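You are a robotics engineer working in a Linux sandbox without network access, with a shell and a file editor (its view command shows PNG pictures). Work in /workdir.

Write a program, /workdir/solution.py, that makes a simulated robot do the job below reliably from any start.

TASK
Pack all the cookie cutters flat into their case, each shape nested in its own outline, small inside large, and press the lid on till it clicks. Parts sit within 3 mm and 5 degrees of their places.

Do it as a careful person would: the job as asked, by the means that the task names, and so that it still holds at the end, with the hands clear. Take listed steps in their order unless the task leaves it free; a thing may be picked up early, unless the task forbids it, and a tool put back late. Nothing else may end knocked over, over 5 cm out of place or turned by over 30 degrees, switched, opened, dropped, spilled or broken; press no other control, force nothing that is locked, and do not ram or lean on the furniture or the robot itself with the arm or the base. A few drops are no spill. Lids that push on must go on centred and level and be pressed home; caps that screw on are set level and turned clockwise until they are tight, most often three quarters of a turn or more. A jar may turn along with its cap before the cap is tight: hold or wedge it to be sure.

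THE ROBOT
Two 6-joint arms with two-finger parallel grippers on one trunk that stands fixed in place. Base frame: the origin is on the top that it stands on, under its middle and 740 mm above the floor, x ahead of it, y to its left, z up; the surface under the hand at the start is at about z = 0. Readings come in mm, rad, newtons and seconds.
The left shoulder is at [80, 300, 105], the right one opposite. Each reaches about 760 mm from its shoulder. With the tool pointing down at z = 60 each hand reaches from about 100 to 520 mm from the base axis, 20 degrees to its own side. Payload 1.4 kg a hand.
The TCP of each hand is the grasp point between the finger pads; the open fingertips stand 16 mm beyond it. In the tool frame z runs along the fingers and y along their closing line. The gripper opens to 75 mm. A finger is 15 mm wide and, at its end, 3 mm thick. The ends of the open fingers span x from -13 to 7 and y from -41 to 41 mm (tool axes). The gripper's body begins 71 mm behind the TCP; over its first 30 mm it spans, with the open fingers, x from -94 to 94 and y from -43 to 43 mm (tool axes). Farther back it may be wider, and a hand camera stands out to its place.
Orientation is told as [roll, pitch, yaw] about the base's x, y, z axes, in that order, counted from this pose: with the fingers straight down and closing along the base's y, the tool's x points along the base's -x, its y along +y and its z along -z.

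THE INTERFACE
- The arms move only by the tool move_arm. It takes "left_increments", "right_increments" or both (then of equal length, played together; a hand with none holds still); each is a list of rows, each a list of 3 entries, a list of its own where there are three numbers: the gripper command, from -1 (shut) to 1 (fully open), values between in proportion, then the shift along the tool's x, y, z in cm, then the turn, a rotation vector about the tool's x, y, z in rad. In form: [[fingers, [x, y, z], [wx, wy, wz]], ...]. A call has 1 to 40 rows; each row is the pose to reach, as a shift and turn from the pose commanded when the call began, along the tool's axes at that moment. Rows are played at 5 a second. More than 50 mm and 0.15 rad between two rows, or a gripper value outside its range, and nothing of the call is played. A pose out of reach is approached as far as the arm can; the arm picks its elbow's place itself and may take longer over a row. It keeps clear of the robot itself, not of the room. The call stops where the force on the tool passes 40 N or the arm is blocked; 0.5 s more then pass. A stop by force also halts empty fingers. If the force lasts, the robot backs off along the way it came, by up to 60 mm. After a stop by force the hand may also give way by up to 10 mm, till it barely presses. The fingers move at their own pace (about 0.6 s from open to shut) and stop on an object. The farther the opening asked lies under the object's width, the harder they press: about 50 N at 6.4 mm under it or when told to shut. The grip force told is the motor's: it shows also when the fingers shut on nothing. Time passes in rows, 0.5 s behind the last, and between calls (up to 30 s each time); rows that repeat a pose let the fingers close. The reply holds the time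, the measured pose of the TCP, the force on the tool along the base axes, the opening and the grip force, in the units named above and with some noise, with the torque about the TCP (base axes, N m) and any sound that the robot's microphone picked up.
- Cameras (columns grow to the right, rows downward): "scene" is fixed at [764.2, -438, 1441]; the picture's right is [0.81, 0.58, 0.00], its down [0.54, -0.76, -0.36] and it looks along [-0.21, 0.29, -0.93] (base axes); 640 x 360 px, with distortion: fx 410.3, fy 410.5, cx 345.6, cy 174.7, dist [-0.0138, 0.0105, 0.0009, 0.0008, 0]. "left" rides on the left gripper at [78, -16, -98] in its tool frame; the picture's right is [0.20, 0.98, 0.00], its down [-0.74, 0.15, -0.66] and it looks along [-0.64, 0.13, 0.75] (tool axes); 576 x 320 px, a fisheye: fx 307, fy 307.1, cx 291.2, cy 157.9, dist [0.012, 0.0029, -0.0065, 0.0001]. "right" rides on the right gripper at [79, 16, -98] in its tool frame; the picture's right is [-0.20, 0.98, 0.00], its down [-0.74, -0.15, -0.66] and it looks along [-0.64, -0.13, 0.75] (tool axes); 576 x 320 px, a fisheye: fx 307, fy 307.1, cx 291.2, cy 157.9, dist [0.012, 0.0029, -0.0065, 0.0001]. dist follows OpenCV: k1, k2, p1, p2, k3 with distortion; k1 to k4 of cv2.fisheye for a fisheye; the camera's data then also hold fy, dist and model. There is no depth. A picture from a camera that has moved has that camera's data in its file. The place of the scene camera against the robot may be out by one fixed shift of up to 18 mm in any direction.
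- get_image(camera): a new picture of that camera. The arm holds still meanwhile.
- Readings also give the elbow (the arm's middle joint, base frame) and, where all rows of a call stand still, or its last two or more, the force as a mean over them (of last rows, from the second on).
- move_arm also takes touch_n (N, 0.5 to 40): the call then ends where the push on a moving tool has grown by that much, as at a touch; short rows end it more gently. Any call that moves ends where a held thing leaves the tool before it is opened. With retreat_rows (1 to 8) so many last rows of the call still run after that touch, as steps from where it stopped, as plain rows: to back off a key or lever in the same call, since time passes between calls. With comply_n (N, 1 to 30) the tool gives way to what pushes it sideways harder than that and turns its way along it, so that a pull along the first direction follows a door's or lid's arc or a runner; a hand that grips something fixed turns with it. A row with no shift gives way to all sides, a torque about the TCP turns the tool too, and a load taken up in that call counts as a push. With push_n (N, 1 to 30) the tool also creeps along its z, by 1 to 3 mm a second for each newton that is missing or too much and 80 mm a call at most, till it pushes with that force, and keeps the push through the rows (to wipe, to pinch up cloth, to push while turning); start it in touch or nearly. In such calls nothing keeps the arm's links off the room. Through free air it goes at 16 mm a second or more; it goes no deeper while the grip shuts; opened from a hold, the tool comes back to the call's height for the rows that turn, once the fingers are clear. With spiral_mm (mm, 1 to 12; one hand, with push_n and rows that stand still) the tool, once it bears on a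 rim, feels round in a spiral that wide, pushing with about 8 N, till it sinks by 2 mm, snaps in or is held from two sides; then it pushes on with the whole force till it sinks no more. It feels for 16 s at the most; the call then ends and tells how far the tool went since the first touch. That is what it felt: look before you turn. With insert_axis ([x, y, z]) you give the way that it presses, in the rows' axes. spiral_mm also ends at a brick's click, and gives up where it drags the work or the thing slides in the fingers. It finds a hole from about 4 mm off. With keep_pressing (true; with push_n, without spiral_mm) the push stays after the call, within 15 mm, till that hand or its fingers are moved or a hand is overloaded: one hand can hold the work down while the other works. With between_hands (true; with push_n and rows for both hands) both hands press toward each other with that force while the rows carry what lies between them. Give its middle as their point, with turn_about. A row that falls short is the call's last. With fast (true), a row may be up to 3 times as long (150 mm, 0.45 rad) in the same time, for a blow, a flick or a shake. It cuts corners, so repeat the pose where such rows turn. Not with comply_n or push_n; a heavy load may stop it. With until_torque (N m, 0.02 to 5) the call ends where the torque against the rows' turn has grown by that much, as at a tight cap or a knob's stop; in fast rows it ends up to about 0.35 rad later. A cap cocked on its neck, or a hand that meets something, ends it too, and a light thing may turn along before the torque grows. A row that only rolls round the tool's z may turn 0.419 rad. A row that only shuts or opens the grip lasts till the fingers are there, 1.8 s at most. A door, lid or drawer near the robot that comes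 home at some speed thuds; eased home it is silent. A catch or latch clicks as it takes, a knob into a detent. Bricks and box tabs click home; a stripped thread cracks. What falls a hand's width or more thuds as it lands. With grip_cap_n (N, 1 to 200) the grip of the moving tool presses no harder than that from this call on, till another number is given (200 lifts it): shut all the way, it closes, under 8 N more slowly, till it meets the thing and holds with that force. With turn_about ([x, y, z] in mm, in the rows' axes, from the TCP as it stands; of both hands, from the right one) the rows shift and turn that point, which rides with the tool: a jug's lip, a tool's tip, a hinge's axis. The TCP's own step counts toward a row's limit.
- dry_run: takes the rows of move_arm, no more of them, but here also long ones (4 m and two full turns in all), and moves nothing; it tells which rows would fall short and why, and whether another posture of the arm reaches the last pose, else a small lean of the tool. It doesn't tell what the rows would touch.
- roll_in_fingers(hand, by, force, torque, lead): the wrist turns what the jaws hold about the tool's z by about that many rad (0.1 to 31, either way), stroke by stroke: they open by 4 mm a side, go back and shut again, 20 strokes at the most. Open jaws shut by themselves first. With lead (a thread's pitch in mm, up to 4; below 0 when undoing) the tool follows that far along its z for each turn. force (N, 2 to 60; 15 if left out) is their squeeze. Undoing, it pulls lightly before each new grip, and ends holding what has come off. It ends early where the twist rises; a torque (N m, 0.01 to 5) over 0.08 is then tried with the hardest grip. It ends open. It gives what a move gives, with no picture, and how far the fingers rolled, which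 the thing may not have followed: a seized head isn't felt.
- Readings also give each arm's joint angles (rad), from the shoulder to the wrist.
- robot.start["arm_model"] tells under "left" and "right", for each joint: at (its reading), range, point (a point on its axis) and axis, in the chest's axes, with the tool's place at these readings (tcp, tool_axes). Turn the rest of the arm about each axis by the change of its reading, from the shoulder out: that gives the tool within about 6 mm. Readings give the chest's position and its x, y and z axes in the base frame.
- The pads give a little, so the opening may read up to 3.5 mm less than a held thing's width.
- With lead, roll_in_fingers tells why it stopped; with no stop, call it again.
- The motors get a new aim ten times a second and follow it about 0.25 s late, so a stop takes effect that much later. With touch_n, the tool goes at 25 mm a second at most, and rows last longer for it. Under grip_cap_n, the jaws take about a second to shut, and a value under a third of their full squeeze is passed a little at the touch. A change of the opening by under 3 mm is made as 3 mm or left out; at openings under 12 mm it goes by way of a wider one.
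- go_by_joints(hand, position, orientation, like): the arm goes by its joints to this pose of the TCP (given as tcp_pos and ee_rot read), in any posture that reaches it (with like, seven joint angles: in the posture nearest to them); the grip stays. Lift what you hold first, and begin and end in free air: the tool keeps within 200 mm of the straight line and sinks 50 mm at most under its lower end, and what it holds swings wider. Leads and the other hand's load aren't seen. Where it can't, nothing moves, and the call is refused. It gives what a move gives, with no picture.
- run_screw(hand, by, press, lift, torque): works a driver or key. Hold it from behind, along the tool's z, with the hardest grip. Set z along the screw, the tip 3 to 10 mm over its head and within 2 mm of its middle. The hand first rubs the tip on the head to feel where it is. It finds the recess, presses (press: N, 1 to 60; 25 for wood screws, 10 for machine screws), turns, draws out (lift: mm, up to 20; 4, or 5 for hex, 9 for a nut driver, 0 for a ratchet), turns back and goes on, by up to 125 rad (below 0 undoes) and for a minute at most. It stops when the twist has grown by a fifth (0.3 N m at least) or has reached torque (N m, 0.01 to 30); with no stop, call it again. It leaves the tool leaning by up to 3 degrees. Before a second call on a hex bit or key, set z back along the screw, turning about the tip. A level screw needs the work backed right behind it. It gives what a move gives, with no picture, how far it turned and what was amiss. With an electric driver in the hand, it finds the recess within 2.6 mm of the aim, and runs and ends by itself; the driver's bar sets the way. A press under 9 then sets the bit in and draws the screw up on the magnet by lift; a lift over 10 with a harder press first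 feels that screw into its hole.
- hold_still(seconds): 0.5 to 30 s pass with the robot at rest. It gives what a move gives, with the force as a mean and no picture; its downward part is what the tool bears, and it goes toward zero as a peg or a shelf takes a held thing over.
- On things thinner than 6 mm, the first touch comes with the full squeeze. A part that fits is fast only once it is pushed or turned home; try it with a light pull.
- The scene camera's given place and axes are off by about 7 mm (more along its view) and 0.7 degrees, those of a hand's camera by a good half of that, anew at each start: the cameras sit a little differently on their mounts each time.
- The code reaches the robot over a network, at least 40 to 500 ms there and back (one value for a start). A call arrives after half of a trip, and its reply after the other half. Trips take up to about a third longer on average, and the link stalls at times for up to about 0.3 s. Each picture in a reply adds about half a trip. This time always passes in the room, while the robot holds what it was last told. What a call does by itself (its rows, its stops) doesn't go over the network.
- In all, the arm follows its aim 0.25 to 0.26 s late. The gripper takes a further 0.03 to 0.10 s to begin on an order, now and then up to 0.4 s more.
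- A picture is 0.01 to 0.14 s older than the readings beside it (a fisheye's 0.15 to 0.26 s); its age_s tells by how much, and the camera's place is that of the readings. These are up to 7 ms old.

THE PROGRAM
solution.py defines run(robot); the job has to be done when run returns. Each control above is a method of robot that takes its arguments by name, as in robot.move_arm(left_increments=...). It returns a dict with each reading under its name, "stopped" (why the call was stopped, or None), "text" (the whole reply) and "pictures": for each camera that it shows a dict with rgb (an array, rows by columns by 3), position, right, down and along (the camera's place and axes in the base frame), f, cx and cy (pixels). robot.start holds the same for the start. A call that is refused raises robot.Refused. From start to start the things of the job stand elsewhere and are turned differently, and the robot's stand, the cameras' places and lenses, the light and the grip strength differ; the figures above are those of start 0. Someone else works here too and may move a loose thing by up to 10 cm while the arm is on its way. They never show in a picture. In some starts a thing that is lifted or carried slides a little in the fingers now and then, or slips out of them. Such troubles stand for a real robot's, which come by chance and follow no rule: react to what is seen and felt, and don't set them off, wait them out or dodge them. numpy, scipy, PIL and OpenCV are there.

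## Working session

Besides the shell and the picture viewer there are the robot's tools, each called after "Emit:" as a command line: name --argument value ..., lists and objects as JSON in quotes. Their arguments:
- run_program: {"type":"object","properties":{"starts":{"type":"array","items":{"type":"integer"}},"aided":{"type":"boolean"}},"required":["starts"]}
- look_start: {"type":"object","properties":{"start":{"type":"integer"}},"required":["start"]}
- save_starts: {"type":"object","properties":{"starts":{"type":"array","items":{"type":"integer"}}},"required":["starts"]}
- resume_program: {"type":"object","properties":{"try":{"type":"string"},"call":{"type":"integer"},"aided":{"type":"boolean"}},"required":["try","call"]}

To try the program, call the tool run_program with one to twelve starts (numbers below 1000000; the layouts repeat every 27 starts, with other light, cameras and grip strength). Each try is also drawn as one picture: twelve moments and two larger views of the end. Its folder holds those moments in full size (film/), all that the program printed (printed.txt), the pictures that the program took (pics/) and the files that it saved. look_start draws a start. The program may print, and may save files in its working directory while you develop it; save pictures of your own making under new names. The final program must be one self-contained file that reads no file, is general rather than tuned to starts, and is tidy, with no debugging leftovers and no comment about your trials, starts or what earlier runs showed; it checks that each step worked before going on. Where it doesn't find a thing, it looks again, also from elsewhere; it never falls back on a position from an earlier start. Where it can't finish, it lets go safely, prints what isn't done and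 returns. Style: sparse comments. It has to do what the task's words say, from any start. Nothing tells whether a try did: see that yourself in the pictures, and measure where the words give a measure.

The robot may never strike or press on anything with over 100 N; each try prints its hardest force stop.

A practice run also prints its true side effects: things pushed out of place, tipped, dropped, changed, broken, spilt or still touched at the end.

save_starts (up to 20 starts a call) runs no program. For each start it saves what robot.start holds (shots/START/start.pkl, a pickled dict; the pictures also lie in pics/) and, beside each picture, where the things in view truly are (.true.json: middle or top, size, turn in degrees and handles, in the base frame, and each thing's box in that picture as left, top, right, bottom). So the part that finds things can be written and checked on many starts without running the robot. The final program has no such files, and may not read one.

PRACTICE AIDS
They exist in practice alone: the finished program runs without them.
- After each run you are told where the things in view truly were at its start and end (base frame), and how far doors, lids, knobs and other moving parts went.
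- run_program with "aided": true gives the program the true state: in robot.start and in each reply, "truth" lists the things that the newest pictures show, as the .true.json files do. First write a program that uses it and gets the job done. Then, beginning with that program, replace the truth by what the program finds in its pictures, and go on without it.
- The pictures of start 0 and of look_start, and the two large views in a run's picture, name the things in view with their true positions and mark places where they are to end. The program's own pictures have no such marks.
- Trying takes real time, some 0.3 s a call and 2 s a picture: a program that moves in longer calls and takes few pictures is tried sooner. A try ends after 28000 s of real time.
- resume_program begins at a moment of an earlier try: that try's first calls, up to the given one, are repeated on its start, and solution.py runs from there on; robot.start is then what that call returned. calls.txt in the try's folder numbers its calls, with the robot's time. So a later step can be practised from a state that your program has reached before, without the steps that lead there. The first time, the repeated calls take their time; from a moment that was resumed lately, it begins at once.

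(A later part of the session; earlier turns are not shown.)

```bash
cd /workdir; cat src/70_hand.py
```

```text
# ---------------------------------------------------------------- seeing and handling

ROUGH = (8, 8, 6, 4, 3, 2, 2)


class Worker:
    """One arm at work, with what it knows of the table. The other arm stays folded."""

    def __init__(self, robot):
        self.robot, self.arm, self.idle = robot, Arm(robot, 'left'), Arm(robot, 'right')
        self.table = Table((self.arm, self.idle))
        self.main = self.plan = self.goal = self.held = self.sight = None
        self.held_width = self.attempts = self.setbacks = 0
        self.dropped_at = np.zeros(3)

    @property
    def grasp(self):
        """The held thing in the tool's frame; sight has it in the camera's."""
        return self.arm.mount() @ self.sight

    def survey(self, picture=None):
        picture = picture or self.robot.get_image(camera='scene')['pictures']['scene']
        self.table.update(View(picture), np.vstack([POLE] + [arm.balls(arm.q) for arm in (self.arm, self.idle)]))
        if isinstance(self.held, Lid):
            self.table.lid = None
        log('survey', ' '.join(f'{c.level}{(c.shape or "")[:2]}' for c in self.table.loose), self.table.shift())  #D

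    def fold(self, arm, radius):
        arm.anchor()
        goal = hand_pose(*arm.chain.base[:2] + (radius, 0), 100, 0, 0)
        if not arm.follow([arm.angles(blend(arm.tool(), goal, s)) for s in np.linspace(0, 1, 6)[1:]]):
            print(f'The {arm.side} arm did not fold all the way.')

    def prepare(self):
        """Folds both arms out of the view, chooses the one nearer to the case and calibrates it there."""
        table = self.table
        if self.main is None:
            self.survey(self.robot.start['pictures']['scene'])
            for radius in (210, 170):
                for arm in (self.arm, self.idle):
                    self.fold(arm, radius)
                self.survey()
                if table.case is not None:
                    break
            else:
                raise Trouble('the case was not found')
            self.arm, self.idle = sorted((self.arm, self.idle), key=lambda arm: norm(arm.chain.base - table.case[:3, 3]))
            self.main = self.arm
            self.fold(self.idle, 175)
        self.calibrate()

    def calibrate(self):
        """Looks at the case from three sides, which tells how the arm's readings and the scene camera are off."""
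        table, told = self.table, self.table.case
        self.plan = Planner(self.arm, self.idle, table)
        self.find_case(fresh=True)
        for roll in (1.3, -1.3):
            if self.go_to_first(self.plan.viewpoints(apply(table.case, (0, 0, CASE_FLOOR)), [roll], [85, 110])):
                self.see_case(self.look(), wide=True)
        table.trust['case'] = 1
        self.stand_back(0)
        place, share = table.top.case
        if share > .5 and norm((place - told)[:2, 3]) > 35:
            told = place
        log('SHIFT', (table.case - told)[:2, 3], share, (table.case - place)[:2, 3])  #D
        table.shift_by((table.case - told)[:2, 3])
        table.trust['case'] = .68
        self.survey()
        self.stand_back(1)

    def change_arms(self):
        if not self.go_to_first([hand_pose(*self.arm.chain.base[:2] + (radius, 0), 100, 0, 0) for radius in (175, 210)]):
            raise Trouble('the arm could not be folded')
        self.arm, self.idle = self.idle, self.arm
        self.calibrate()

    def nearer_to_idle(self, thing):
        at = thing.place[:2, 3]
        return self.arm is self.main and norm(at - self.idle.chain.base[:2]) < norm(at - self.arm.chain.base[:2])

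    def move(self, path, **options):
        if not self.arm.follow(path, **options):
            raise Trouble('the arm was stopped')

    def travel(self, path):
        self.move(path)
        self.arm.anchor()

    def climb(self):
        """Goes up to the travel height; after a stop, by a way that the robot agrees to."""
        arm = self.arm
        for path in self.plan.escapes(arm.q):
            if arm.sure or not path or not arm.objection(path):
                break
        else:
            path = self.plan.climb(arm.q)
        if path:
            self.move(path, step=18)
        if not arm.sure:
            arm.anchor()

    def way_to(self, q, onward=()):
        """A clear way to the joint angles that the robot has agreed to, or None."""
        if not self.arm.sure:
            self.climb()
        self.goal = self.arm.tool(([q] + list(onward))[-1])
        for path in itertools.islice(self.plan.routes(self.arm.q, q), 12):
            objection = self.arm.objection(path + list(onward))
            if objection != 'way':
                return None if objection else path
        return None

    def go_to_first(self, poses):
        for q in map(self.arm.angles, poses[:16]):
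            path = self.arm.chain.margin(q) > 0 and self.way_to(q)
            if path:
                self.travel(path)
                return True
        return False

    def go_and_look(self, target, attempt, **options):
        """Takes a picture of a point, from a different side at each attempt."""
        rolls = [(0, .8, -.8, 1.6, -1.6), (.8, 1.6), (-.8, -1.6), (0,)][attempt % 4]
        if self.held is None:
            self.arm.opening = 75.
        if not self.go_to_first(self.plan.viewpoints(target, rolls, **options)):
            self.go_to_first(self.plan.viewpoints(target))
        return self.look()

    def stand_back(self, attempt):
        """Takes a scene picture with the arm out of the way, to one side or the other."""
        swings = np.linspace(-1.2, 1.2, 9)
        poses = [hand_pose(*self.arm.chain.base[:2] + 200 * unit_at(swing), 110, swing, 0) for swing in swings]
        costs = [3 * self.plan.rate(T, 75) for T in poses] + swings * (-1) ** attempt
        poses = [poses[k] for k in np.argsort(costs) if costs[k] < np.inf]
        if poses and not self.go_to_first(poses) and self.held is None:
            self.arm.jump(self.arm.angles(raised(poses[0], 40)))
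        self.survey()

    def look(self):
        return self.arm.look(empty=self.held is None)

    def contents(self, case):
        return [(cutter.body, case @ cutter.place) for nest in self.table.nests.values() for cutter in nest[-1:]]

    def load_in_view(self):
        return [] if self.held is None else [(self.held.body, self.sight)]

    def see_case(self, view, wide=False, fresh=False):
        """The case in the camera's frame, or None."""
        body, start = case_body(), inv(self.arm.camera()) @ self.table.case

        def fit_from(T, slide, reaches=ROUGH):
            T = view.slide(body, T, slide, self.load_in_view() + self.contents(T)) if slide else T
            return view.fit(body, T, (15, 15, 15, .08, .08, .1), reaches, self.load_in_view() + self.contents(T))

        fit = fit_from(start, 0)
        if fresh or not fit.good(.62, 60):
            turns = np.arange(4) * PI / 2 if wide and not any(self.table.nests.values()) else [0]
            starts = [start @ flat(0, 0, turn + more) for turn in turns for more in ((0, .14, -.14) if wide else [0])]
            fit = best_fit([fit_from(T, 80 if wide else 40) for T in starts] + [fit], 50)
            if wide and not fit.good(.62, 60):
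                starts = [pose(unit(start[:3, 3]) * farther) @ T for T in starts for farther in (-34, -17, 0, 17, 34)]
                fit = best_fit([fit_from(T, 80, (14, 11) + ROUGH) for T in starts] + [fit], 50)
        log('case', fit.share, fit.count, twist(inv(start) @ fit.place) * [1, 1, 1, 1e3, 1e3, 1e3], quiet=True)  #D
        if not fit.good(.5, 50):
            return None
        self.table.case, self.table.trust['case'] = self.arm.learn('case', fit, fresh), .68
        return fit.place

    def find_case(self, fresh=False):
        for attempt in range(5):
            view = self.go_and_look(apply(self.table.case, (0, 0, CASE_FLOOR)), attempt, heights=(110, 150))
            if self.see_case(view, True, fresh) is not None:
                return
            self.table.trust['case'] = .35
            self.stand_back(attempt)
        raise Trouble('the case was not found')

    def match_cutter(self, view, level, near, radius, foot):
        """The best fit and the shape of a cutter of that size that lies on the table or, with a foot over 0, on a thing."""
        table, camera = self.table, self.arm.camera()
        case = inv(camera) @ table.case
        others = self.contents(case) + [(case_body(), case)] if foot else []
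        packed = [apply(table.case, c.place[:3, 3])[:2] for nest in table.nests.values() for c in nest if c.level == level]

        def covers(xy):
            if not foot:
                return table.covers(xy, 6)
            return sum((norm(xy - at) < 34 - NEST_STEP * level for at in packed), ~table.covers(xy, 45)) > 0

        def best(starts, spread):
            fits = [(view.fit(cutter_body(shape, level), inv(camera) @ T, spread, others=others), shape) for shape, T in starts]
            return max(fits, key=lambda f: f[0].share * (f[0].count > 30), default=(Fit(None, 0, 0, None), None))

        guesses = view.guess_cutters(camera, level, table.missing(level), near, radius, foot, covers)
        fit, shape = best(guesses[:6], (8, 8, 5, .04, .04, .2))
        if guesses and not fit.good(.72):
            tilts = [pose(HEIGHT * UP + z * UP, np.r_[turn, 0]) @ pose(-HEIGHT * UP)
                     for z in (5, 18) for turn in np.vstack([[0, 0], circle(.33, 6)])]
            fit, shape = best([(shape, T @ tilt) for shape, T in guesses[:3] for tilt in tilts], (10, 10, 10, .2, .2, .2))
        if not fit.good(.72):
            guesses = view.guess_leaning(camera, level, table.missing(level), near, radius, foot)
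            fit, shape = best(guesses[:16], (10, 10, 10, .2, .2, .2))
        log('spot', level, near, foot, shape, fit.share, fit.count)  #D
        return fit, shape

    def spot_cutter(self, view, level, near, radius):
        """The cutter of that size that shows around a point, or None. The table takes note of it."""
        table = self.table
        for foot in (0., CASE_RIDGE)[:1 + table.covers(near, radius)]:
            fit, shape = self.match_cutter(view, level, near, radius, foot)
            if fit.good(.72) and norm(fit.place[:3, 3]) < 400:
                break
        else:
            return None
        cutter = Cutter(level, None, shape)
        self.note(cutter, fit, fresh=True)
        if cutter.on_side and apply(inv(cutter.place), self.dropped_at)[2] > HEIGHT / 2:
            cutter.swap_ends()  # both ends look alike; it has most likely toppled away from where it fell
        for old in [c for c in table.loose if c.level == level]:
            if old.shape == shape or norm((old.place - cutter.place)[:2, 3]) < 40:
                table.loose.remove(old)
                if not old.shape and not foot:
                    table.refine_shift((cutter.place - old.place)[:2, 3])
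        table.loose.append(cutter)
        return cutter

    def note(self, cutter, fit, fresh=False):
        place = self.arm.camera() @ fit.place
        if abs(place[2, 3]) < 10 + 5 * fresh and tilt_of(place) < .08 and not self.table.covers(place[:2, 3]):
            self.arm.learn('thing', fit, fresh)
            place = self.arm.camera() @ fit.place
        cutter.place = levelled(place, place[2, 3]) if tilt_of(place) < .06 else place

    def see_again(self, cutter):
        view, back = self.look(), inv(self.arm.camera())
        others = self.contents(back @ self.table.case) + [(case_body(), back @ self.table.case)]
        for slide in (False, True):
            start = view.slide(cutter.body, back @ cutter.place, 30) if slide else back @ cutter.place
            fit = view.fit(cutter.body, start, (8, 8, 6, .04, .04, .1), ROUGH, others)
            log('again', fit.share, fit.count, twist(inv(back @ cutter.place) @ fit.place) * [1, 1, 1, 1e3, 1e3, 1e3], quiet=True)  #D
            if fit.good(.62 if slide else .7):
                return self.note(cutter, fit)
        trouble, cutter.shape = Trouble(f'the {cutter} is not where it was'), None
        raise trouble

    def see_held(self, view, case=None, known=True):
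        """Measures how the thing sits in the fingers. A faint picture does not overrule a known pose."""
        body, start = self.held.body, self.sight
        others = [] if case is None else self.contents(case) + [(case_body(), case)]
        fit = view.fit(body, start, (4, 4, 4, .08, .08, .1), ROUGH, others)
        if not fit.good(.78):
            pad = inv(self.arm.mount()) @ PAD
            starts = [view.slide(body, pad @ pose(turn=(0, turn, 0)) @ inv(pad) @ start, 30)
                      for turn in (0, .2, -.2, .4, -.4)]
            starts += [pad @ flat(0, 0, turn, 6) @ inv(pad) @ start for turn in (0, .08, -.08)]
            for _ in range(2):
                fit = best_fit([view.fit(body, T, (8, 8, 8, .2, .2, .2), ROUGH, others) for T in starts] + [fit])
                starts = [fit.place]
            steady = view.fit(body, start, (.1, .1, .1, .002, .002, .002), (2, 2), others)
            log('steady', steady.share, fit.share, quiet=True)  #D
            if known and steady.share > max(fit.share - .17, .3):
                return
        log('held', fit.share, fit.count, twist(inv(start) @ fit.place) * [1, 1, 1, 1e3, 1e3, 1e3], quiet=True)  #D
        if not fit.good(.55):
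            raise Trouble(f'the {self.held} does not show in the fingers')
        self.sight = fit.place

    def holds(self):
        """Whether the thing is still in the fingers."""
        if self.held_width > 20 and self.arm.width < 8:
            return False
        try:
            self.see_held(self.look())
        except Trouble:
            return self.arm.width > 8
        return True

    def hover(self, thing, grips):
        """Goes to just over the first grip that has a clear way, and returns that grip or None."""
        for grip in grips:
            goal = self.arm.angles(thing.place @ inv(grip.open) @ grip.back)
            path = self.way_to(self.plan.lifted(goal, 34), [goal])
            if path:
                log('pick', str(thing), thing.place[:3, 3], 'cost', grip.cost, 'q', goal * 1000, 'tilt', tilt_of(inv(grip.open) @ DOWN), grip.opening)  #D
                self.arm.opening = grip.opening
                self.travel(path)
                return grip
        return None

    def approach(self, thing, grip):
        """The joint angles at which the hovering tool comes down. For a far cutter the elbow stays as it is."""
        arm, goal = self.arm, thing.place @ inv(grip.open) @ grip.back
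        if grip.foot is None:
            return arm.angles(goal)
        tip = grip.open @ grip.foot
        return arm.q + arm.turns_for(tip, goal @ tip, -arm.miss(tip, goal @ tip)[:3])

    def reach(self, thing, grips, see):
        """Sets the open fingers about a thing. grips() plans for its place, and see() measures that anew."""
        arm, plan = self.arm, self.plan
        for attempt in range(2):
            grip = self.hover(thing, grips())
            if grip is None:
                return None
            see(thing)
            goal = self.approach(thing, grip)
            off = norm((arm.tool() - arm.tool(goal))[:2, 3])
            if arm.chain.margin(goal) > .018 and off < (30 if grip.foot is None else 7 + 8 * attempt):
                break
        else:
            raise Trouble(f'the {thing} is not where it was')
        if off > 8:
            self.move([plan.lifted(goal, 34)], step=12)
        self.move([plan.lifted(goal, rise) for rise in (28, 19, 10, 0)], step=12)
        see(thing)
        tolerance = np.array([2, 2, 1.2, .05, .05, 1 if thing.shape in ('round', 'lid') else .06])
        if grip.foot is not None:
            arrived = self.creep(thing, grip)
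        elif grip.back[2, 3]:
            arm.trim(inv(grip.back) @ grip.open, thing.place, tolerance * [3, 1.5, 2, 2, 2, 2], 2)
            arrived = self.glide(thing.place @ inv(grip.open), -grip.back[2, 3])
        else:
            log('at grasp', arm.miss(grip.open, thing.place) * [1, 1, 1, 1e3, 1e3, 1e3])  #D
            arm.trim(grip.open, thing.place, tolerance * np.interp(arm.q[2], (.7, .9), (2.4, 1)))
            log('at grasp', arm.miss(grip.open, thing.place) * [1, 1, 1, 1e3, 1e3, 1e3])  #D
            arrived = norm(arm.miss(grip.open, thing.place) / tolerance) < 2.6
        if not arrived:
            self.back_off(grip)
            raise Trouble(f'the fingers did not get down beside the {thing}')
        return grip

    def creep(self, cutter, grip):
        """Slides the lower fingertip over the table up to the wall: the shoulder bears down while the wrist leans out."""
        arm, tip, order = self.arm, grip.open @ grip.foot, None
        for attempt in range(9):
            foot = cutter.place @ grip.foot
            miss = arm.miss(tip, foot)[:3]
            log('creep', miss, tilt_of(arm.tool() @ DOWN), cutter.place[:3, 3], tilt_of(cutter.place), arm.motor * 1000, (arm.aim - arm.motor) * 1000)  #D
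            if miss[0] > -1.6 - .15 * attempt and (miss[2] < 4 or miss[0] > 1.5):
                return miss[2] < 4 and abs(miss[1]) < 4.5
            step = arm.turns_for(tip, foot, -miss * [1, 1, 0])
            if order is None and abs(step[0]) > .0018 and attempt < 3:
                arm.nudge(step * BY_BASE)
            else:
                if order is None:
                    order = arm.motor + arm.friction(arm.drag, BY_SHOULDER, arm.q) + arm.shoulder_turn(foot, miss[2] + 6)
                else:
                    order = order + arm.shoulder_turn(foot, .7 * max(miss[2] - 1.5, 0))
                    order += step * min(.8, .025 / abs(step[3])) * (miss[2] < 6)
                if not arm.play(arm.spaced([arm.aim, order], 8, False) + [order] * 2):
                    return False
            self.see_again(cutter)
        return False

    def glide(self, goal, length):
        """Goes along the fingers to a little past the goal, in steps that each make up for the miss of the one before."""
        arm, lead = self.arm, np.zeros(3)
        past = max([0] + [d for d in range(8) if arm.angles(goal @ pose((0, 0, d)))[2] > FOREARM_BEND + .22])
        for ahead in np.linspace(9 - length, past, int((length + past) / 7)):
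            stop = goal @ pose((0, 0, ahead))
            self.move([arm.angles(pose(lead) @ stop)], step=6, free=False)
            miss = (stop - arm.tool())[:3, 3]
            log('glide', miss, arm.q[2])  #D
            lead += miss
            lead -= stop[:3, 2] * (lead @ stop[:3, 2]) / 2
        return norm(miss) < 9

    def back_off(self, grip):
        arm = self.arm
        arm.grip(grip.opening)
        if grip.back[2, 3]:
            self.move([arm.angles(arm.tool() @ grip.back)], step=6, free=False)

    def tip_up(self, cutter, grip):
        """Hooks the upper finger over a far cutter's rim and draws back, so that the wall leans into the fingers."""
        arm, tip, foot = self.arm, grip.open @ grip.foot, cutter.place @ grip.foot
        arm.play([arm.aim + BY_WRIST * (arm.motor - arm.aim + .045)])
        arm.grip(grip.opening - 4 - 6 * np.cos(tilt_of(grip.open @ DOWN)))
        order = arm.motor + .045 * BY_WRIST + arm.friction(arm.drag, -BY_SHOULDER, arm.q) / 2
        arm.play([order])
        for _ in range(3):
            left = 11 + arm.miss(tip, foot)[0]
            if left > 1.5:
                order = order + arm.turns_for(tip, foot, (-min(left, 7), 0, 0)) * (BY_SHOULDER + BY_WRIST)
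                arm.play(arm.spaced([arm.aim, order], 5, False) + [order])
        log('tipped', arm.miss(tip, foot)[:3], arm.width)  #D

    def shut(self, thing, grip, force):
        arm = self.arm
        if grip.foot is not None:
            self.tip_up(thing, grip)
        arm.grip(0, grip_cap_n=force)
        log('take', str(thing), grip.width, arm.width, arm.miss(grip.open, thing.place)[:3])  #D
        if not -7 < arm.width - grip.width < 5:
            self.back_off(grip)
            raise Trouble(f'the fingers missed the {thing}')

    def pick(self, thing, grips, see):
        """Takes a thing, lifts it and looks how it sits. False if there is no way to it."""
        arm, grip = self.arm, self.reach(thing, grips, see)
        if grip is None:
            return False
        self.shut(thing, grip, 200. if thing.shape == 'lid' else 18.)
        self.held, self.sight, self.held_width, self.attempts = thing, inv(arm.mount()) @ grip.shut, arm.width, 0
        self.plan.carry(grip.shut, thing.outline)
        self.table.remove(thing)
        self.climb()
        self.see_held(self.look(), known=False)
        self.plan.carry(self.grasp, thing.outline)
        return True

    def shove(self, cutter):
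        """Pushes a cutter that no grip gets at to a freer spot. False if there is no way to."""
        arm, push = self.arm, self.hover(cutter, self.plan.shoves(cutter))
        if push is None:
            return False
        start, end = cutter.place @ inv(push.open), cutter.place @ inv(push.shut)
        self.move([self.plan.lifted(arm.angles(start), rise) for rise in (20, 10, 0)], step=12, free=False)
        cutter.place, cutter.shape = end @ push.open, None
        self.move([arm.angles(blend(start, end, s)) for s in (.25, .5, .75, 1)], step=8, free=False)
        log('shoved', start[:3, 3], arm.tool()[:3, 3])  #D
        self.climb()
        return True

    def let_go(self, rise=34., back=0.):
        """Opens the fingers and lifts them, after drawing them back by that much from under a leaning thing."""
        arm, self.held = self.arm, None
        self.plan.carry()
        arm.grip(arm.width + 14)
        if back:
            self.move([arm.angles(flat(*-back * unit(arm.tool()[:2, 2])) @ arm.tool())], step=6, free=False)
        self.move([self.plan.lifted(arm.q, rise * s) for s in (.3, .6, 1)], step=12)

    def free_places(self, radius):
        """Spots of bare table in easy reach with room for a thing of that radius, and their costs."""
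        table, base = self.table, self.main.chain.base[:2]
        xy = base + np.vstack([circle(r, int(r / 6)) for r in range(240, 580, 35)])
        inner = morph(table.top.top, cv2.MORPH_ERODE, 2 * radius + 40)
        xy = xy[inner[cell(xy)] & (norm(xy) > radius + 110) & (xy[:, 0] > base[0])
                & (norm(xy - self.arm.chain.base[:2]) < 580) & (norm(xy - self.idle.tool()[:2, 3]) > radius + 130)]
        room = table.room(np.c_[xy, np.zeros(len(xy))], ['table']) - radius
        xy, room = xy[room > 18], room[room > 18]
        return xy, 40 / room + 8 * ring_mean(~table.bare, 0, radius + 12)[cell(xy)] + np.abs(norm(xy - base) - 380) / 100

    def lowest_rest(self):
        """The held thing just over the table: level, or else leaning on its edge so that the hand stays clear."""
        tool, P = inv(self.grasp), self.held.outline
        corners = np.vstack([np.c_[P, np.full(len(P), z)] for z in (0, HEIGHT)])
        for lean in np.arange(0, tilt_of(tool @ DOWN) + .01, .1):
            T = pose(turn=lean * unit(np.cross(UP, tool[:3, 2])))
            T = raised(T, -apply(T, corners)[:, 2].min())
            X, want = self.plan.points(T @ tool, self.arm.width + 14)
            height = (want - X[:, 2])[:-len(P)].max() + .5
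            if height < 7:
                break
        return raised(T, max(height, 0))

    def set_aside(self, handy):
        """Stands the held thing on a free spot, if possible in a pose that is handy for the next grip."""
        arm, plan, table, thing = self.arm, self.plan, self.table, self.held
        (xy, costs), rest, options = self.free_places(thing.radius), self.lowest_rest(), []
        costs += norm(xy - arm.tool()[:2, 3]) / 200
        for k in np.argsort(costs)[:40]:
            places = [flat(*xy[k], yaw) @ rest for yaw in np.arange(12) * PI / 6]
            rates = [plan.rate(place @ inv(self.grasp), arm.width + 14) for place in places]
            options += [(costs[k] + rates[j], places[j]) for j in np.argsort(rates)[:3]]
        places = [place for cost, place in sorted(options, key=lambda o: o[0]) if cost < np.inf]
        plan.carry()
        best = list(itertools.islice((place for place in places[:80] if handy(levelled(place))), 1))
        plan.carry(self.grasp, thing.outline)
        for place in best + places[:12]:
            goal = arm.angles(place @ inv(self.grasp))
            path = self.way_to(plan.lifted(goal, 36), [goal])
            if path:
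                break
        else:
            raise Trouble(f'there is no free spot for the {thing}')
        log('aside', place[:2, 3], len(best), tilt_of(place), place[2, 3])  #D
        self.travel(path)
        if not self.holds():
            raise Trouble(f'the {thing} has slipped out')
        place = flat(*place[:2, 3], yaw_of(place @ inv(rest))) @ self.lowest_rest()
        goal = arm.angles(place @ inv(self.grasp))
        self.move([plan.lifted(goal, rise) for rise in (20, 10, 0)], step=10, free=False)
        log('put down', arm.miss(self.grasp, place) * [1, 1, 1, 1e3, 1e3, 1e3])  #D
        if (arm.tool() @ self.grasp - place)[2, 3] > 9:
            table.bare &= norm(GRID - place[:2, 3]) > 60
            raise Trouble(f'the {thing} does not come down on the table')
        table.add(thing, levelled(arm.tool() @ self.grasp))
        self.let_go(back=34 * (abs(self.grasp[1, 2]) > .8))

    def recover(self, attempt):
        """Gets back to a known state after a trouble."""
        arm, table, thing = self.arm, self.table, self.held
        if self.plan is None:
            return
        self.plan.shunned += [] if self.goal is None else [self.goal]
        for cutter in table.loose:
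            if cutter.on_side:
                cutter.shape = None
        if thing is not None:
            arm.opening = 0
            arm.play([arm.aim] * 10)
            if not self.holds():
                print(f'The {thing} has slipped out of the fingers.')
                place = levelled(arm.tool() @ self.grasp)
                table.add(thing if thing.shape == 'lid' else Cutter(thing.level, None), place)
                self.held, self.dropped_at = None, place[:3, 3]
                self.plan.carry()
        self.climb()
        if attempt > 2:
            self.stand_back(attempt)
        else:
            self.survey()

    def persist(self, step, tries):
        """Repeats a step that went wrong."""
        for attempt in range(tries):
            try:
                self.setbacks = attempt
                if attempt:
                    self.recover(attempt)
                return step()
            except (Trouble, self.robot.Refused, ValueError, cv2.error) as trouble:
                log('TROUBLE', trouble, '' if isinstance(trouble, Trouble) else __import__('traceback').format_exc())  #D
                if attempt == tries - 1:
                    raise Trouble(trouble)
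                print(f'Trying again: {trouble}.')

    def let_go_safely(self):
        try:
            self.persist(lambda: self.held is None or self.set_aside(lambda place: True), 3)
        except Trouble:
            height = self.table.room(self.plan.points(self.arm.tool(), self.arm.width)[0]).min()
            self.arm.follow([self.plan.lifted(self.arm.q, -height * s) for s in (.3, .6, 1)], step=8, free=False)
            self.arm.grip(75)
            self.held = None
        if self.plan is not None:
            self.arm.follow(self.plan.climb(self.arm.q), step=18)
```

```bash
cd /workdir; cat src/75_pack.py src/80_lid.py src/90_run.py
```

```text
class Packer(Worker):
    """Packs the cutters from the smallest on, each larger one lowered over those in its pocket."""

    def __init__(self, robot):
        super().__init__(robot)
        self.redone = dict.fromkeys(POCKETS, 0)

    def fit_packed(self, view, case, cutter, spread, reaches=(6, 4, 3, 2, 2), shift=np.eye(4)):
        others = [(c.body, case @ c.place) for c in self.table.nests[cutter.shape] if c is not cutter]
        others += self.load_in_view() + [(case_body(), case)]
        return view.fit(cutter.body, case @ cutter.place @ shift, spread, reaches, others)

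    def seek_packed(self, view, case, cutter):
        """Fits a cutter that lies flat in its pocket, but may have been pushed."""
        spread = (3, 3, .3, .008, .008, .08)
        fit = self.fit_packed(view, case, cutter, spread)
        shifts = [flat(*xy) for xy in np.r_[circle(4, 6), circle(8, 10)]] + [flat(0, 0, .2), flat(0, 0, -.2)]
        if not fit.good(.72):
            fit = best_fit([fit] + [self.fit_packed(view, case, cutter, spread, shift=T) for T in shifts], 20)
        return fit

    def see_inner(self, view, case, cutter):
        """Measures a packed cutter that the held one partly hides, the more so the lower it is."""
        high = (inv(case) @ self.sight)[2, 3] > CASE_FLOOR + HEIGHT + 9
        fit = self.seek_packed(view, case, cutter) if high else self.fit_packed(view, case, cutter, (2, 2, .3, .008, .008, .05))
        steady = self.fit_packed(view, case, cutter, (.1, .1, .1, .002, .002, .002), (2, 2))
        log('  nest', cutter.level, high, fit.share, steady.share, fit.count, twist(inv(self.table.seat(cutter.shape)) @ inv(case) @ fit.place) * [1, 1, 1, 1e3, 1e3, 1e3], quiet=True)  #D
        if fit.good(min(max(steady.share + .17, .5), .75), 20):
            cutter.place = levelled(inv(case) @ fit.place, CASE_FLOOR)
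        elif high and not steady.good(.3, 10):
            raise Trouble(f'the {cutter} does not show in its pocket')

    def see_pocket(self, seat, over_nest):
        """Where the held cutter has to go: on its seat, or else round the one that stands there."""
        view, cutter, before = self.look(), self.held, self.table.case
        case = self.see_case(view)
        self.see_held(view, case)
        if case is None or gap(before, self.table.case)[0] > 20:
            raise Trouble('the case is not where it was')
        if over_nest:
            inner = self.table.nests[cutter.shape][-1]
            self.see_inner(view, case, inner)
            turn = wrap(yaw_of(inner.place) - yaw_of(seat), 2 * PI / SYMMETRY[cutter.shape])
            seat = flat(*inner.place[:2, 3], yaw_of(seat) + turn, CASE_FLOOR)
        goal = self.arm.camera() @ case @ seat
        if cutter.shape == 'round':
            goal = goal @ flat(0, 0, yaw_of(inv(goal) @ self.arm.tool() @ self.grasp))
        return goal

    def line_up(self, seat, over_nest, height):
        """Holds the cutter a little above a height, such that the shoulder lowers it onto its goal there."""
        arm, cutter = self.arm, self.held
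        lean = np.interp(self.plan.polar(arm.tool()[:2, 3])[1], (170, 300), (.02, .035))
        tolerance = np.array([.55, .55, 2.2, lean, lean, 1 if cutter.shape == 'round' else .022])
        threaded = bool(self.table.nests[cutter.shape]) and not over_nest
        for attempt in range(9):
            goal = raised(self.see_pocket(seat, over_nest), height)
            rise, *turn = arm.miss(self.grasp, goal)[2:5]
            cocked = threaded and norm(turn) > .09
            stop = arm.swung(goal, max(rise + 1, 4.5) if cocked else np.clip(rise, 4.5, 6))
            miss = arm.miss(self.grasp, stop)
            log('line up', height, rise, miss * [1, 1, 1, 1e3, 1e3, 1e3], norm(miss / tolerance))  #D
            if norm(miss / tolerance / [1, 1, 1.5, 2, 2, 1]) < 1.15 + .15 * attempt and not cocked:
                return goal
            if self.plan.rate(goal @ inv(self.grasp), arm.width, [cutter.shape], 0) == np.inf:
                raise Trouble(f'the {cutter} sits too badly in the fingers')
            if rise < 2.5:
                arm.sink(self.grasp, stop)
            if attempt % 3 == 2:
                arm.anchor()
            if not threaded and (norm(miss[:2]) > 5 or miss[2] > 8 or norm(miss[3:]) > .08):
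                self.move([arm.angles(raised(stop, 4) @ inv(self.grasp))], step=8)
            arm.trim(self.grasp, stop, tolerance, 4 + int(max(miss[2], 0) / 6))
        raise Trouble(f'the {cutter} could not be lined up')

    def pass_rim(self, seat, over_nest, rim):
        """Lowers the held cutter past a rim of that height."""
        arm = self.arm
        for _ in range(4):
            goal = self.line_up(seat, over_nest, rim - 1)
            arm.sink(self.grasp, raised(goal, -min(5.5, rim - 1.5)))
            miss = arm.miss(self.grasp, self.see_pocket(seat, over_nest))
            log('passed', rim, miss * [1, 1, 1, 1e3, 1e3, 1e3])  #D
            if miss[2] + 20 * norm(miss[3:5]) < max(rim - 2, 4) and norm(miss[:2]) < 2.5:
                return
            aside = arm.miss(self.grasp, goal)
            if norm(aside[:2]) > 2 and self.table.nests[self.held.shape]:  # it would hook the inner one on its way up
                arm.trim(self.grasp, raised(goal, aside[2] + 1), np.array([1, 1, 2, .05, .05, 1]), 2)
            arm.sink(self.grasp, raised(goal, 5))
            if over_nest and miss[2] < rim + 2:
                self.move([arm.angles(raised(goal, 25) @ inv(self.grasp))], step=8)
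        raise Trouble(f'the {self.held} does not go in')

    def centre_nest(self, seat):
        """Steers the held cutter past its seat, so that its wall pushes a stray one inside it to the middle."""
        cutter = self.held
        inner = max(self.table.nests[cutter.shape], key=lambda c: norm((c.place - seat)[:2, 3]))
        off = (inner.place - seat)[:2, 3]
        if norm(off) > 1.7:
            play = (NEST_STEP - WALL) * (inner.level - cutter.level)
            log('SHEPHERD', str(inner), off)  #D
            self.line_up(flat(*-unit(off) * (play - .7)) @ seat, False, CASE_RIDGE - CASE_FLOOR + 1)
            inner.place = flat(*-off + .7 * unit(off)) @ inner.place

    def insert(self):
        """Sets the held cutter into its pocket. False if this grip does not allow it."""
        arm, plan, table, cutter = self.arm, self.plan, self.table, self.held
        if arm is not self.main or not table.due(cutter) or tilt_of(self.grasp @ DOWN) > .5 or arm.width < 15:
            return False
        seats = [table.seat(cutter.shape, k) for k in range(SYMMETRY[cutter.shape])]
        costs = [plan.rate_fine(table.case @ seat @ inv(self.grasp), arm.width + 14, [cutter.shape]) for seat in seats]
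        for seat in (seats[k] for k in np.argsort(costs)[:8] if costs[k] < np.inf):
            goal = arm.angles(table.case @ seat @ inv(self.grasp))
            path = self.way_to(plan.lifted(goal, HEIGHT + 15), [goal])
            if path:
                break
            plan.shunned.append(self.goal)
        else:
            return False
        self.travel(path)
        if table.nests[cutter.shape]:
            self.pass_rim(seat, True, HEIGHT)
            self.centre_nest(seat)
        try:
            self.pass_rim(seat, False, CASE_RIDGE - CASE_FLOOR if cutter.level == 0 else 2.5)
        except Trouble:
            miss = arm.miss(self.grasp, table.case @ seat)
            log('LOW trouble', miss)  #D
            if arm.width < self.held_width - 12 or norm(miss[:2]) > 3 or miss[2] > 12:
                raise
        cutter.place = levelled(inv(table.case) @ arm.tool() @ self.grasp, CASE_FLOOR)
        table.nests[cutter.shape].append(cutter)
        self.let_go()
        self.check_nest(cutter.shape, at_hand=True)
        return True

    def off_seat(self, cutter):
        """A packed cutter's distance from its seat in mm, and its turn or lean in degrees."""
        off = inv(self.table.seat(cutter.shape)) @ cutter.place
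        turn = wrap(yaw_of(off), 2 * PI / SYMMETRY[cutter.shape]) * (cutter.shape != 'round')
        return norm(off[:3, 3]), np.degrees(max(abs(turn), tilt_of(off), abs(off[2, 3]) / 30))

    def measure_nest(self, view, case, nest):
        """How far each cutter of a nest is off its seat; nan for those that do not show."""
        outer, off = nest[-1], np.full((len(nest), 2), np.nan)
        lying, free = self.seek_packed(view, case, outer), self.fit_packed(view, case, outer, (4, 4, 4, .1, .1, .1))
        log('CHECK', str(outer), lying.share, free.share, twist(inv(case @ self.table.seat(outer.shape)) @ lying.place)[:2], twist(inv(case @ self.table.seat(outer.shape)) @ free.place)[:5] * [1, 1, 1, 1e3, 1e3])  #D
        if lying.good(max(.62, free.share - .12)):
            outer.place = levelled(inv(case) @ lying.place, CASE_FLOOR)
            off[-1] = self.off_seat(outer)
        elif free.good(.75):
            outer.place = inv(case) @ free.place
            off[-1] = self.off_seat(outer)
        for k, cutter in reversed(list(enumerate(nest[:-1]))):
            fit = self.fit_packed(view, case, cutter, (1.5, 1.5, .3, .008, .008, .03), (4, 3, 2, 2))
            if fit.good(.6, 20):
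                cutter.place = levelled(inv(case) @ fit.place, CASE_FLOOR)
                off[k] = self.off_seat(cutter)
        log('  inner', off.ravel())  #D
        return off

    def check_nest(self, shape, at_hand=False):
        """Looks at a nest, from more sides if in doubt, and marks a cutter that has to be set in anew."""
        table, nest, sights = self.table, self.table.nests[shape], []
        limit = np.minimum(np.array([2.3, 3.8]) * (1 + .1 * self.redone[shape]), (2.9, 4.8))
        if nest[-1].level > 0:  # the next larger cutter will centre this nest
            limit[0] = 4.5
        for attempt in range(-at_hand, 4):
            target = apply(table.case @ table.seat(shape), HEIGHT * UP)
            view = self.go_and_look(target, attempt) if attempt >= 0 else self.look()
            case = self.see_case(view)
            if case is None:
                self.find_case()
                continue
            off = self.measure_nest(view, case, nest)
            if np.isfinite(off[-1]).all():
                sights.append(off)
                bad = np.ma.median(np.ma.masked_invalid(sights), axis=0).filled(0) > limit
                unseen = nest[-1].level == 0 and np.isnan(sights).all(0).any()
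                if len(sights) == 3 or not (bad.any() or unseen):
                    break
        if sights and not bad.any():
            return
        self.redone[shape] += 1
        if not sights:
            cutter = table.unpack(shape)
            trouble, cutter.shape = Trouble(f'the {cutter} does not show in its pocket'), None
            raise trouble
        nest[np.argmax(bad[:, 1]) if bad[:, 1].any() else -1].faulty = True
        raise Trouble(f'the {nest[np.argmax(bad.any(1))]} is not on its seat')

    def find_cutter(self, spot):
        """Looks for the cutter that the table has at a spot. None if there is none."""
        near = spot.place[:2, 3]
        for attempt in range(3):
            view = self.go_and_look(np.r_[near, HEIGHT / 2], attempt + self.setbacks)
            cutter = self.spot_cutter(view, spot.level, near, 40 + 40 * attempt)
            if cutter:
                return cutter
        log('PHANTOM', str(spot), near)  #D
        self.table.remove(spot)
        self.table.empty_spots.append(spot)
        self.survey()
        return None

    def search(self, level):
        """Looks all over the table for a cutter, first where the scene picture does not show it bare."""
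        table = self.table
        unknown = cv2.blur(np.float32(table.top.top & ~table.top.bare), (61, 61))
        targets = [xy for xy in GRID[::58, ::58].reshape(-1, 2)
                   if table.overhang[cell(xy)] < 30 and self.plan.polar(xy)[1] < 780 and xy[0] > 0]
        for xy in [table.case[:2, 3]] + sorted(targets, key=lambda xy: -unknown[cell(xy)]):
            view = self.go_and_look(np.r_[xy, HEIGHT / 2], len(self.plan.shunned), heights=(150, 200))
            self.spot_cutter(view, level, xy, 130)
            self.survey()
            spots = [c for c in table.loose if c.level == level]
            if spots:
                return spots
        table.empty_spots.clear()
        raise Trouble(f'a {SIZES[level]} cutter was not found')

    def take(self, spot):
        """Picks a cutter up, across it or else by a wall. False if there is no way to it."""
        cutter, plan = spot if spot.shape else self.find_cutter(spot), self.plan
        if cutter is None:
            return False
        # From above, one on its side shows too few edges for a closer look; the wide open fingers need none.
        if cutter.on_side and self.pick(cutter, lambda: plan.straddles(cutter), lambda cutter: None):
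            return True
        return (self.pick(cutter, lambda: plan.picks(cutter, cutter.place), self.see_again)
                or self.pick(cutter, lambda: plan.pinches(cutter), self.see_again))

    def fetch(self, spot):
        """Takes a cutter or one that is in its way, with the other arm if need be."""
        cutter = spot if spot.shape else self.find_cutter(spot)
        if cutter is None:
            return
        near = [c for c in self.table.loose if gap(c.place, cutter.place)[0] < c.radius + cutter.radius + 25]
        near.sort(key=lambda c: c.level)
        around = [c for c in near if c.level < cutter.level and norm((c.place - cutter.place)[:2, 3]) < 15]
        if any(self.take(c) for c in dict.fromkeys(around + [cutter] + near) if c in self.table.loose):
            return
        if self.nearer_to_idle(cutter):
            self.change_arms()
            if self.take(cutter):
                return
        if self.setbacks and not self.table.covers(cutter.place[:2, 3]) and self.shove(cutter):
            return
        trouble, cutter.shape = Trouble(f'there is no clear way to the {cutter}'), None
        raise trouble

    def next_cutter(self):
        """The cutter to take next: one that lies amiss in the case, else one of the smallest. None if all are in."""
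        table = self.table
        strays = [c for c in table.loose if table.covers(c.place[:2, 3]) and table.missing(c.level)]
        if strays:
            return max(strays, key=lambda c: c.place[2, 3])
        for shape, nest in table.nests.items():
            if any(cutter.faulty for cutter in nest):
                return table.unpack(shape)
        for level in (3, 2, 1, 0):
            if table.missing(level):
                spots = [c for c in table.loose if c.level == level] or self.search(level)
                return min(spots, key=lambda c: abs(self.plan.polar(c.place[:2, 3])[1] - 330) - 1000 * bool(c.shape))
        return None

    def stow(self):
        """Packs the held cutter, or else stands it aside for a better grip."""
        cutter, plan = self.held, self.plan
        self.attempts += 1
        if self.attempts > 1:
            self.find_case()
        if self.attempts > 2 or not self.insert():
            self.set_aside(lambda place: any(grip.cost < 50 for grip in plan.picks(cutter, place)))
            if self.attempts > 1 and self.table.nests[cutter.shape]:
                self.check_nest(cutter.shape)
        self.survey()

    def pack_next(self):
        """Packs one more cutter. True once all are in and have been looked over."""
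        if self.held is None:
            if self.arm is not self.main:
                self.change_arms()
            cutter = self.next_cutter()
            if cutter is None:
                for shape in POCKETS:
                    self.check_nest(shape)
                return True
            self.fetch(cutter)
        if self.held is not None:
            self.stow()
        return False

    def pack(self):
        if not any(self.persist(self.pack_next, 14) for _ in range(60)):
            raise Trouble('the cutters did not all go in')


class Closer(Packer):
    """Fetches the lid and presses it on."""

    def __init__(self, robot):
        super().__init__(robot)
        self.clicked = False

    def see_lid(self, lid, view=None, wide=False):
        view, back = view or self.look(), inv(self.arm.camera())
        start, others = back @ lid.place, [(case_body(), back @ self.table.case)] if lid.place[2, 3] < 8 else []
        fit = view.fit(lid.body, start, (15, 15, 4, .03, .03, .1), ROUGH, others)
        for height, lean in ((0, .08), (17, .2), (CASE_RIM, .2)):
            if fit.good(.7, 50) and not (wide and height == 0):
                break
            starts = [view.slide(lid.body, back @ levelled(lid.place, height) @ flat(0, 0, turn), 60)
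                      for turn in np.arange(-5, 6) * .14]
            fit = max([view.fit(lid.body, T, (25, 25, 15, lean, lean, .1), ROUGH, others * (height == 0)) for T in starts] + [fit],
                      key=lambda f: f.count)
        log('lid', fit.share, fit.count, twist(inv(start) @ fit.place) * [1, 1, 1, 1e3, 1e3, 1e3])  #D
        if not fit.good(.55, 50):
            self.table.trust['lid'] = .35
            raise Trouble('the lid is not where it was')
        place = self.arm.camera() @ fit.place
        if tilt_of(place) < .08 and (place[2, 3] < 10 or gap(place, self.table.case)[0] > 200):
            self.arm.learn('thing', fit, wide)
            place = self.arm.camera() @ fit.place
            place = levelled(place, np.clip(place[2, 3], -3, 3))
        self.table.add(lid, place)

    def find_lid(self):
        table = self.table
        for attempt in range(4):
            if table.lid is not None:
                lid = Lid(table.lid)
                try:
                    self.see_lid(lid, self.go_and_look(apply(lid.place, LID_TOP * UP), attempt, heights=(110, 150, 200)), True)
                    return lid
                except Trouble as trouble:
                    print(f'Looking again: {trouble}.')
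            self.stand_back(attempt)
        raise Trouble('the lid was not found')

    def draw_in(self, lid):
        """Pinches the rim of a far lid's knob and slides the lid nearer. False if this arm cannot."""
        arm, plan, home = self.arm, self.plan, self.main.chain.base[:2]
        grip = self.reach(lid, lambda: (g for g in plan.knob_pinches(lid.place)[:8] if plan.lane(lid.place, g, home)),
                          self.see_lid)
        if grip is None:
            return False
        lane = plan.lane(lid.place, grip, home)
        if lane:
            self.shut(lid, grip, 12.)
            arm.follow([arm.angles(T) for T in lane], step=16, free=False)
            self.table.lid = levelled(arm.tool() @ grip.shut)
            log('dragged', self.table.lid[:2, 3], arm.width, arm.tool()[2, 3] - lane[-1][2, 3])  #D
        self.back_off(grip)
        self.climb()
        return True

    def fetch_lid(self):
        """Ends with the lid in a grip that suits the case."""
        for regrips in range(8):
            if self.held is not None:
                suits = tilt_of(self.grasp @ DOWN) < .38 and self.plan.lid_seats(inv(self.grasp)).min() < np.inf
                if self.attempts < 3 and (suits or regrips > 4):
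                    return
                self.set_aside(lambda place: any(grip.cost < 50 for grip in self.plan.knob_grips(place)))
            if self.arm is not self.main:
                self.change_arms()
            lid = self.find_lid()
            if self.pick(lid, lambda: self.plan.knob_grips(lid.place), self.see_lid) or self.draw_in(lid):
                continue
            if self.nearer_to_idle(lid):
                self.change_arms()
                lid = self.find_lid()
                if self.draw_in(lid):
                    continue
            raise Trouble('the lid is out of reach')
        raise Trouble('the lid could not be brought near')

    def sight_case(self, seat):
        """The held lid hides the case, so this looks at it from either side."""
        arm, plan = self.arm, self.plan
        arm.loosen()
        over, seen = raised(seat, 16) @ inv(self.grasp), 0
        for side in (1, -1):
            shifts = [np.r_[distance * unit_at(side * angle), 0] for distance in (190, 160, 220) for angle in (1.4, 1.1, 1.7, .7)]
            poses = [pose(levelled(over @ DOWN)[:3, :3] @ (shift * [-1, 1, 1])) @ over for shift in shifts]
            if self.go_to_first([T for T in poses if plan.rate(T, arm.width) < 4]):
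                view = self.look()
                self.see_held(view)
                seen += self.see_case(view, wide=True) is not None
        if not seen:
            raise Trouble('the case is not where it was')

    def seat_lid(self, attempt):
        """Hooks a lowered corner of the lid over the case, draws it against the walls and levels the lid."""
        arm, plan, table = self.arm, self.plan, self.table
        turns = [flat(0, 0, k * PI / 2, CASE_RIM) for k in range(4)]
        margins = np.array([arm.margin(table.case @ T @ inv(self.grasp)) for T in turns])
        turn = turns[np.argmin(np.minimum(plan.lid_seats(inv(self.grasp)), 99 - margins))]
        self.sight_case(table.case @ turn)
        seat = table.case @ turn
        ways = [np.r_[unit_at(PI / 4 + corner * PI / 2), 0] for corner in attempt + np.arange(4)]
        way = max(ways, key=lambda way: min(plan.clearance(arm.angles(seat @ pose(12 * way) @ inv(self.grasp))), 15))

        def lid_at(out, height, lean):
            return seat @ pose(out * way + height * UP, lean * np.cross(UP, way))

        if not self.go_to_first([lid_at(9, 20, .06) @ inv(self.grasp)]):
            raise Trouble('there is no clear way to the case')
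        self.see_held(self.look())
        self.move([arm.angles(lid_at(9, 6, .06) @ inv(self.grasp))], step=8)
        arm.heard, tolerance = '', np.array([1.2, 1.2, 1, .012, .012, .006])
        for goal in (lid_at(9, 1.5, .06), lid_at(2, 1.5, .06)):
            arm.trim(self.grasp, goal, tolerance)
            log('seat', arm.miss(self.grasp, goal) * [1, 1, 1, 1e3, 1e3, 1e3])  #D
        for goal in (lid_at(-4, 1, .06), lid_at(-4, -3, .03), lid_at(-2, -8, 0)):
            self.move([arm.angles(goal @ inv(self.grasp))], step=4, free=False)
            log('seat', arm.miss(self.grasp, seat) * [1, 1, 1, 1e3, 1e3, 1e3])  #D
        return seat

    def press_lid(self, seat):
        """Settles the lid with a wiggle, then presses harder and harder till it clicks."""
        arm = self.arm

        def press(q, force, step):
            order = arm.pressed(q, force)
            arm.play(arm.spaced([arm.aim, order], step, False) + [order])
            log('press', force, arm.miss(self.grasp, seat) * [1, 1, 1, 1e3, 1e3, 1e3], arm.reply[arm.side + '_force'], arm.heard)  #D
            self.clicked = 'snap' in arm.heard or 'click' in arm.heard

        rest = arm.angles(raised(seat, -8) @ inv(self.grasp))
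        for turn in (0, .03, -.03, 0):
            press(rest + [0, 0, 0, 0, 0, turn], 5, 6)
        seated, rest = arm.miss(self.grasp, seat)[2] < -6.5, arm.q
        for force in (14, 20, 26, 32, 38, 46, 56):
            if seated and not self.clicked and arm.width > 20:
                press(rest, force, 9)
        arm.play(arm.spaced([arm.aim, arm.q], 14, False))
        if not self.clicked:
            raise Trouble('the lid did not click' if seated else 'the lid did not settle on the case')

    def close(self):
        if not self.clicked:
            self.fetch_lid()
            self.attempts += 1
            self.press_lid(self.seat_lid(len(self.plan.shunned)))
        if self.held is not None:
            self.let_go(50)
        self.climb()
        lid = Lid(raised(self.table.case, CASE_RIM - 11))
        self.see_lid(lid, self.go_and_look(apply(lid.place, LID_TOP * UP), len(self.plan.shunned), heights=(150, 200)))
        log('END', twist(inv(self.table.case) @ lid.place))  #D
        if gap(lid.place, self.table.case)[0] > 45 or tilt_of(lid.place) > .06:
            raise Trouble('the lid does not lie level on the case')


def run(robot):
    job = Closer(robot)
    try:
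        job.persist(job.prepare, 3)
        job.pack()
        job.persist(job.close, 12)
        print('The cutters are packed and the lid has clicked shut.')
    except Trouble as trouble:
        job.let_go_safely()
        left = [f'{SIZES[level]} {shape}' for level in range(4) for shape in job.table.missing(level)]
        print(f'Not done, as {trouble}. Not packed: {", ".join(left) or "none"}.',
              'The lid has clicked.' if job.clicked else 'The lid is not on.')
```

```bash
cd /workdir; python3 dev/strip.py; wc solution.py; cp solution.py dev/final_052.py; cat dev/score.py
```

```text
2480 lines; >120: 24 longest 132
  2480  15499 123960 solution.py
"""score.py RUN...: true offsets of the cutters (aided runs), last sight of each; bbox offsets taken out"""
import pickle,sys,numpy as np
sys.path.insert(0,'/workdir/dev')
from sol import outline_of,SIZES
P={'star':(-45,45),'heart':(45,45),'round':(-45,-45),'square':(45,-45)}; S={'star':72,'heart':360,'round':1e-9,'square':90}
def mid(sh,l):
    p=outline_of(sh,l); return (p.max(0)+p.min(0))/2
def R(a): a=np.radians(a); return np.array([[np.cos(a),-np.sin(a)],[np.sin(a),np.cos(a)]])
def offset(n,t,case):
    sh=n.split()[1]; l=SIZES.index(n.split()[0])
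    d=R(-case['yaw'])@(np.array(t['centre'][:2])-case['centre'][:2])-P[sh]-R(t['yaw']-case['yaw'])@mid(sh,l)
    return d,(t['yaw']-case['yaw']+S[sh]/2)%S[sh]-S[sh]/2,t['centre'][2],t['tilt']
if __name__=='__main__':
  for run in sys.argv[1:]:
    st,L=pickle.load(open(f'/workdir/runs/{run}/log.pkl','rb')); o={}; case=None
    for e in L:
        T={t['name']:t for t in e.get('r',{}).get('truth',[])}
        case=T.get('cookie cutter case',case)
        for n,t in T.items():
            if n.endswith('cutter') and case: o[n]=offset(n,t,case)
    print(run,'; '.join(f"{n[:2]}{n.split()[1][:2]} {np.hypot(*d):.1f}"+(f' {y:.0f}d' if abs(y)>1.5 else '')+(f' z{z} t{t}' if abs(z-19)>1 or t>1 else '') for n,(d,y,z,t) in sorted(o.items(),key=lambda k:k[0].split()[::-1])))
```

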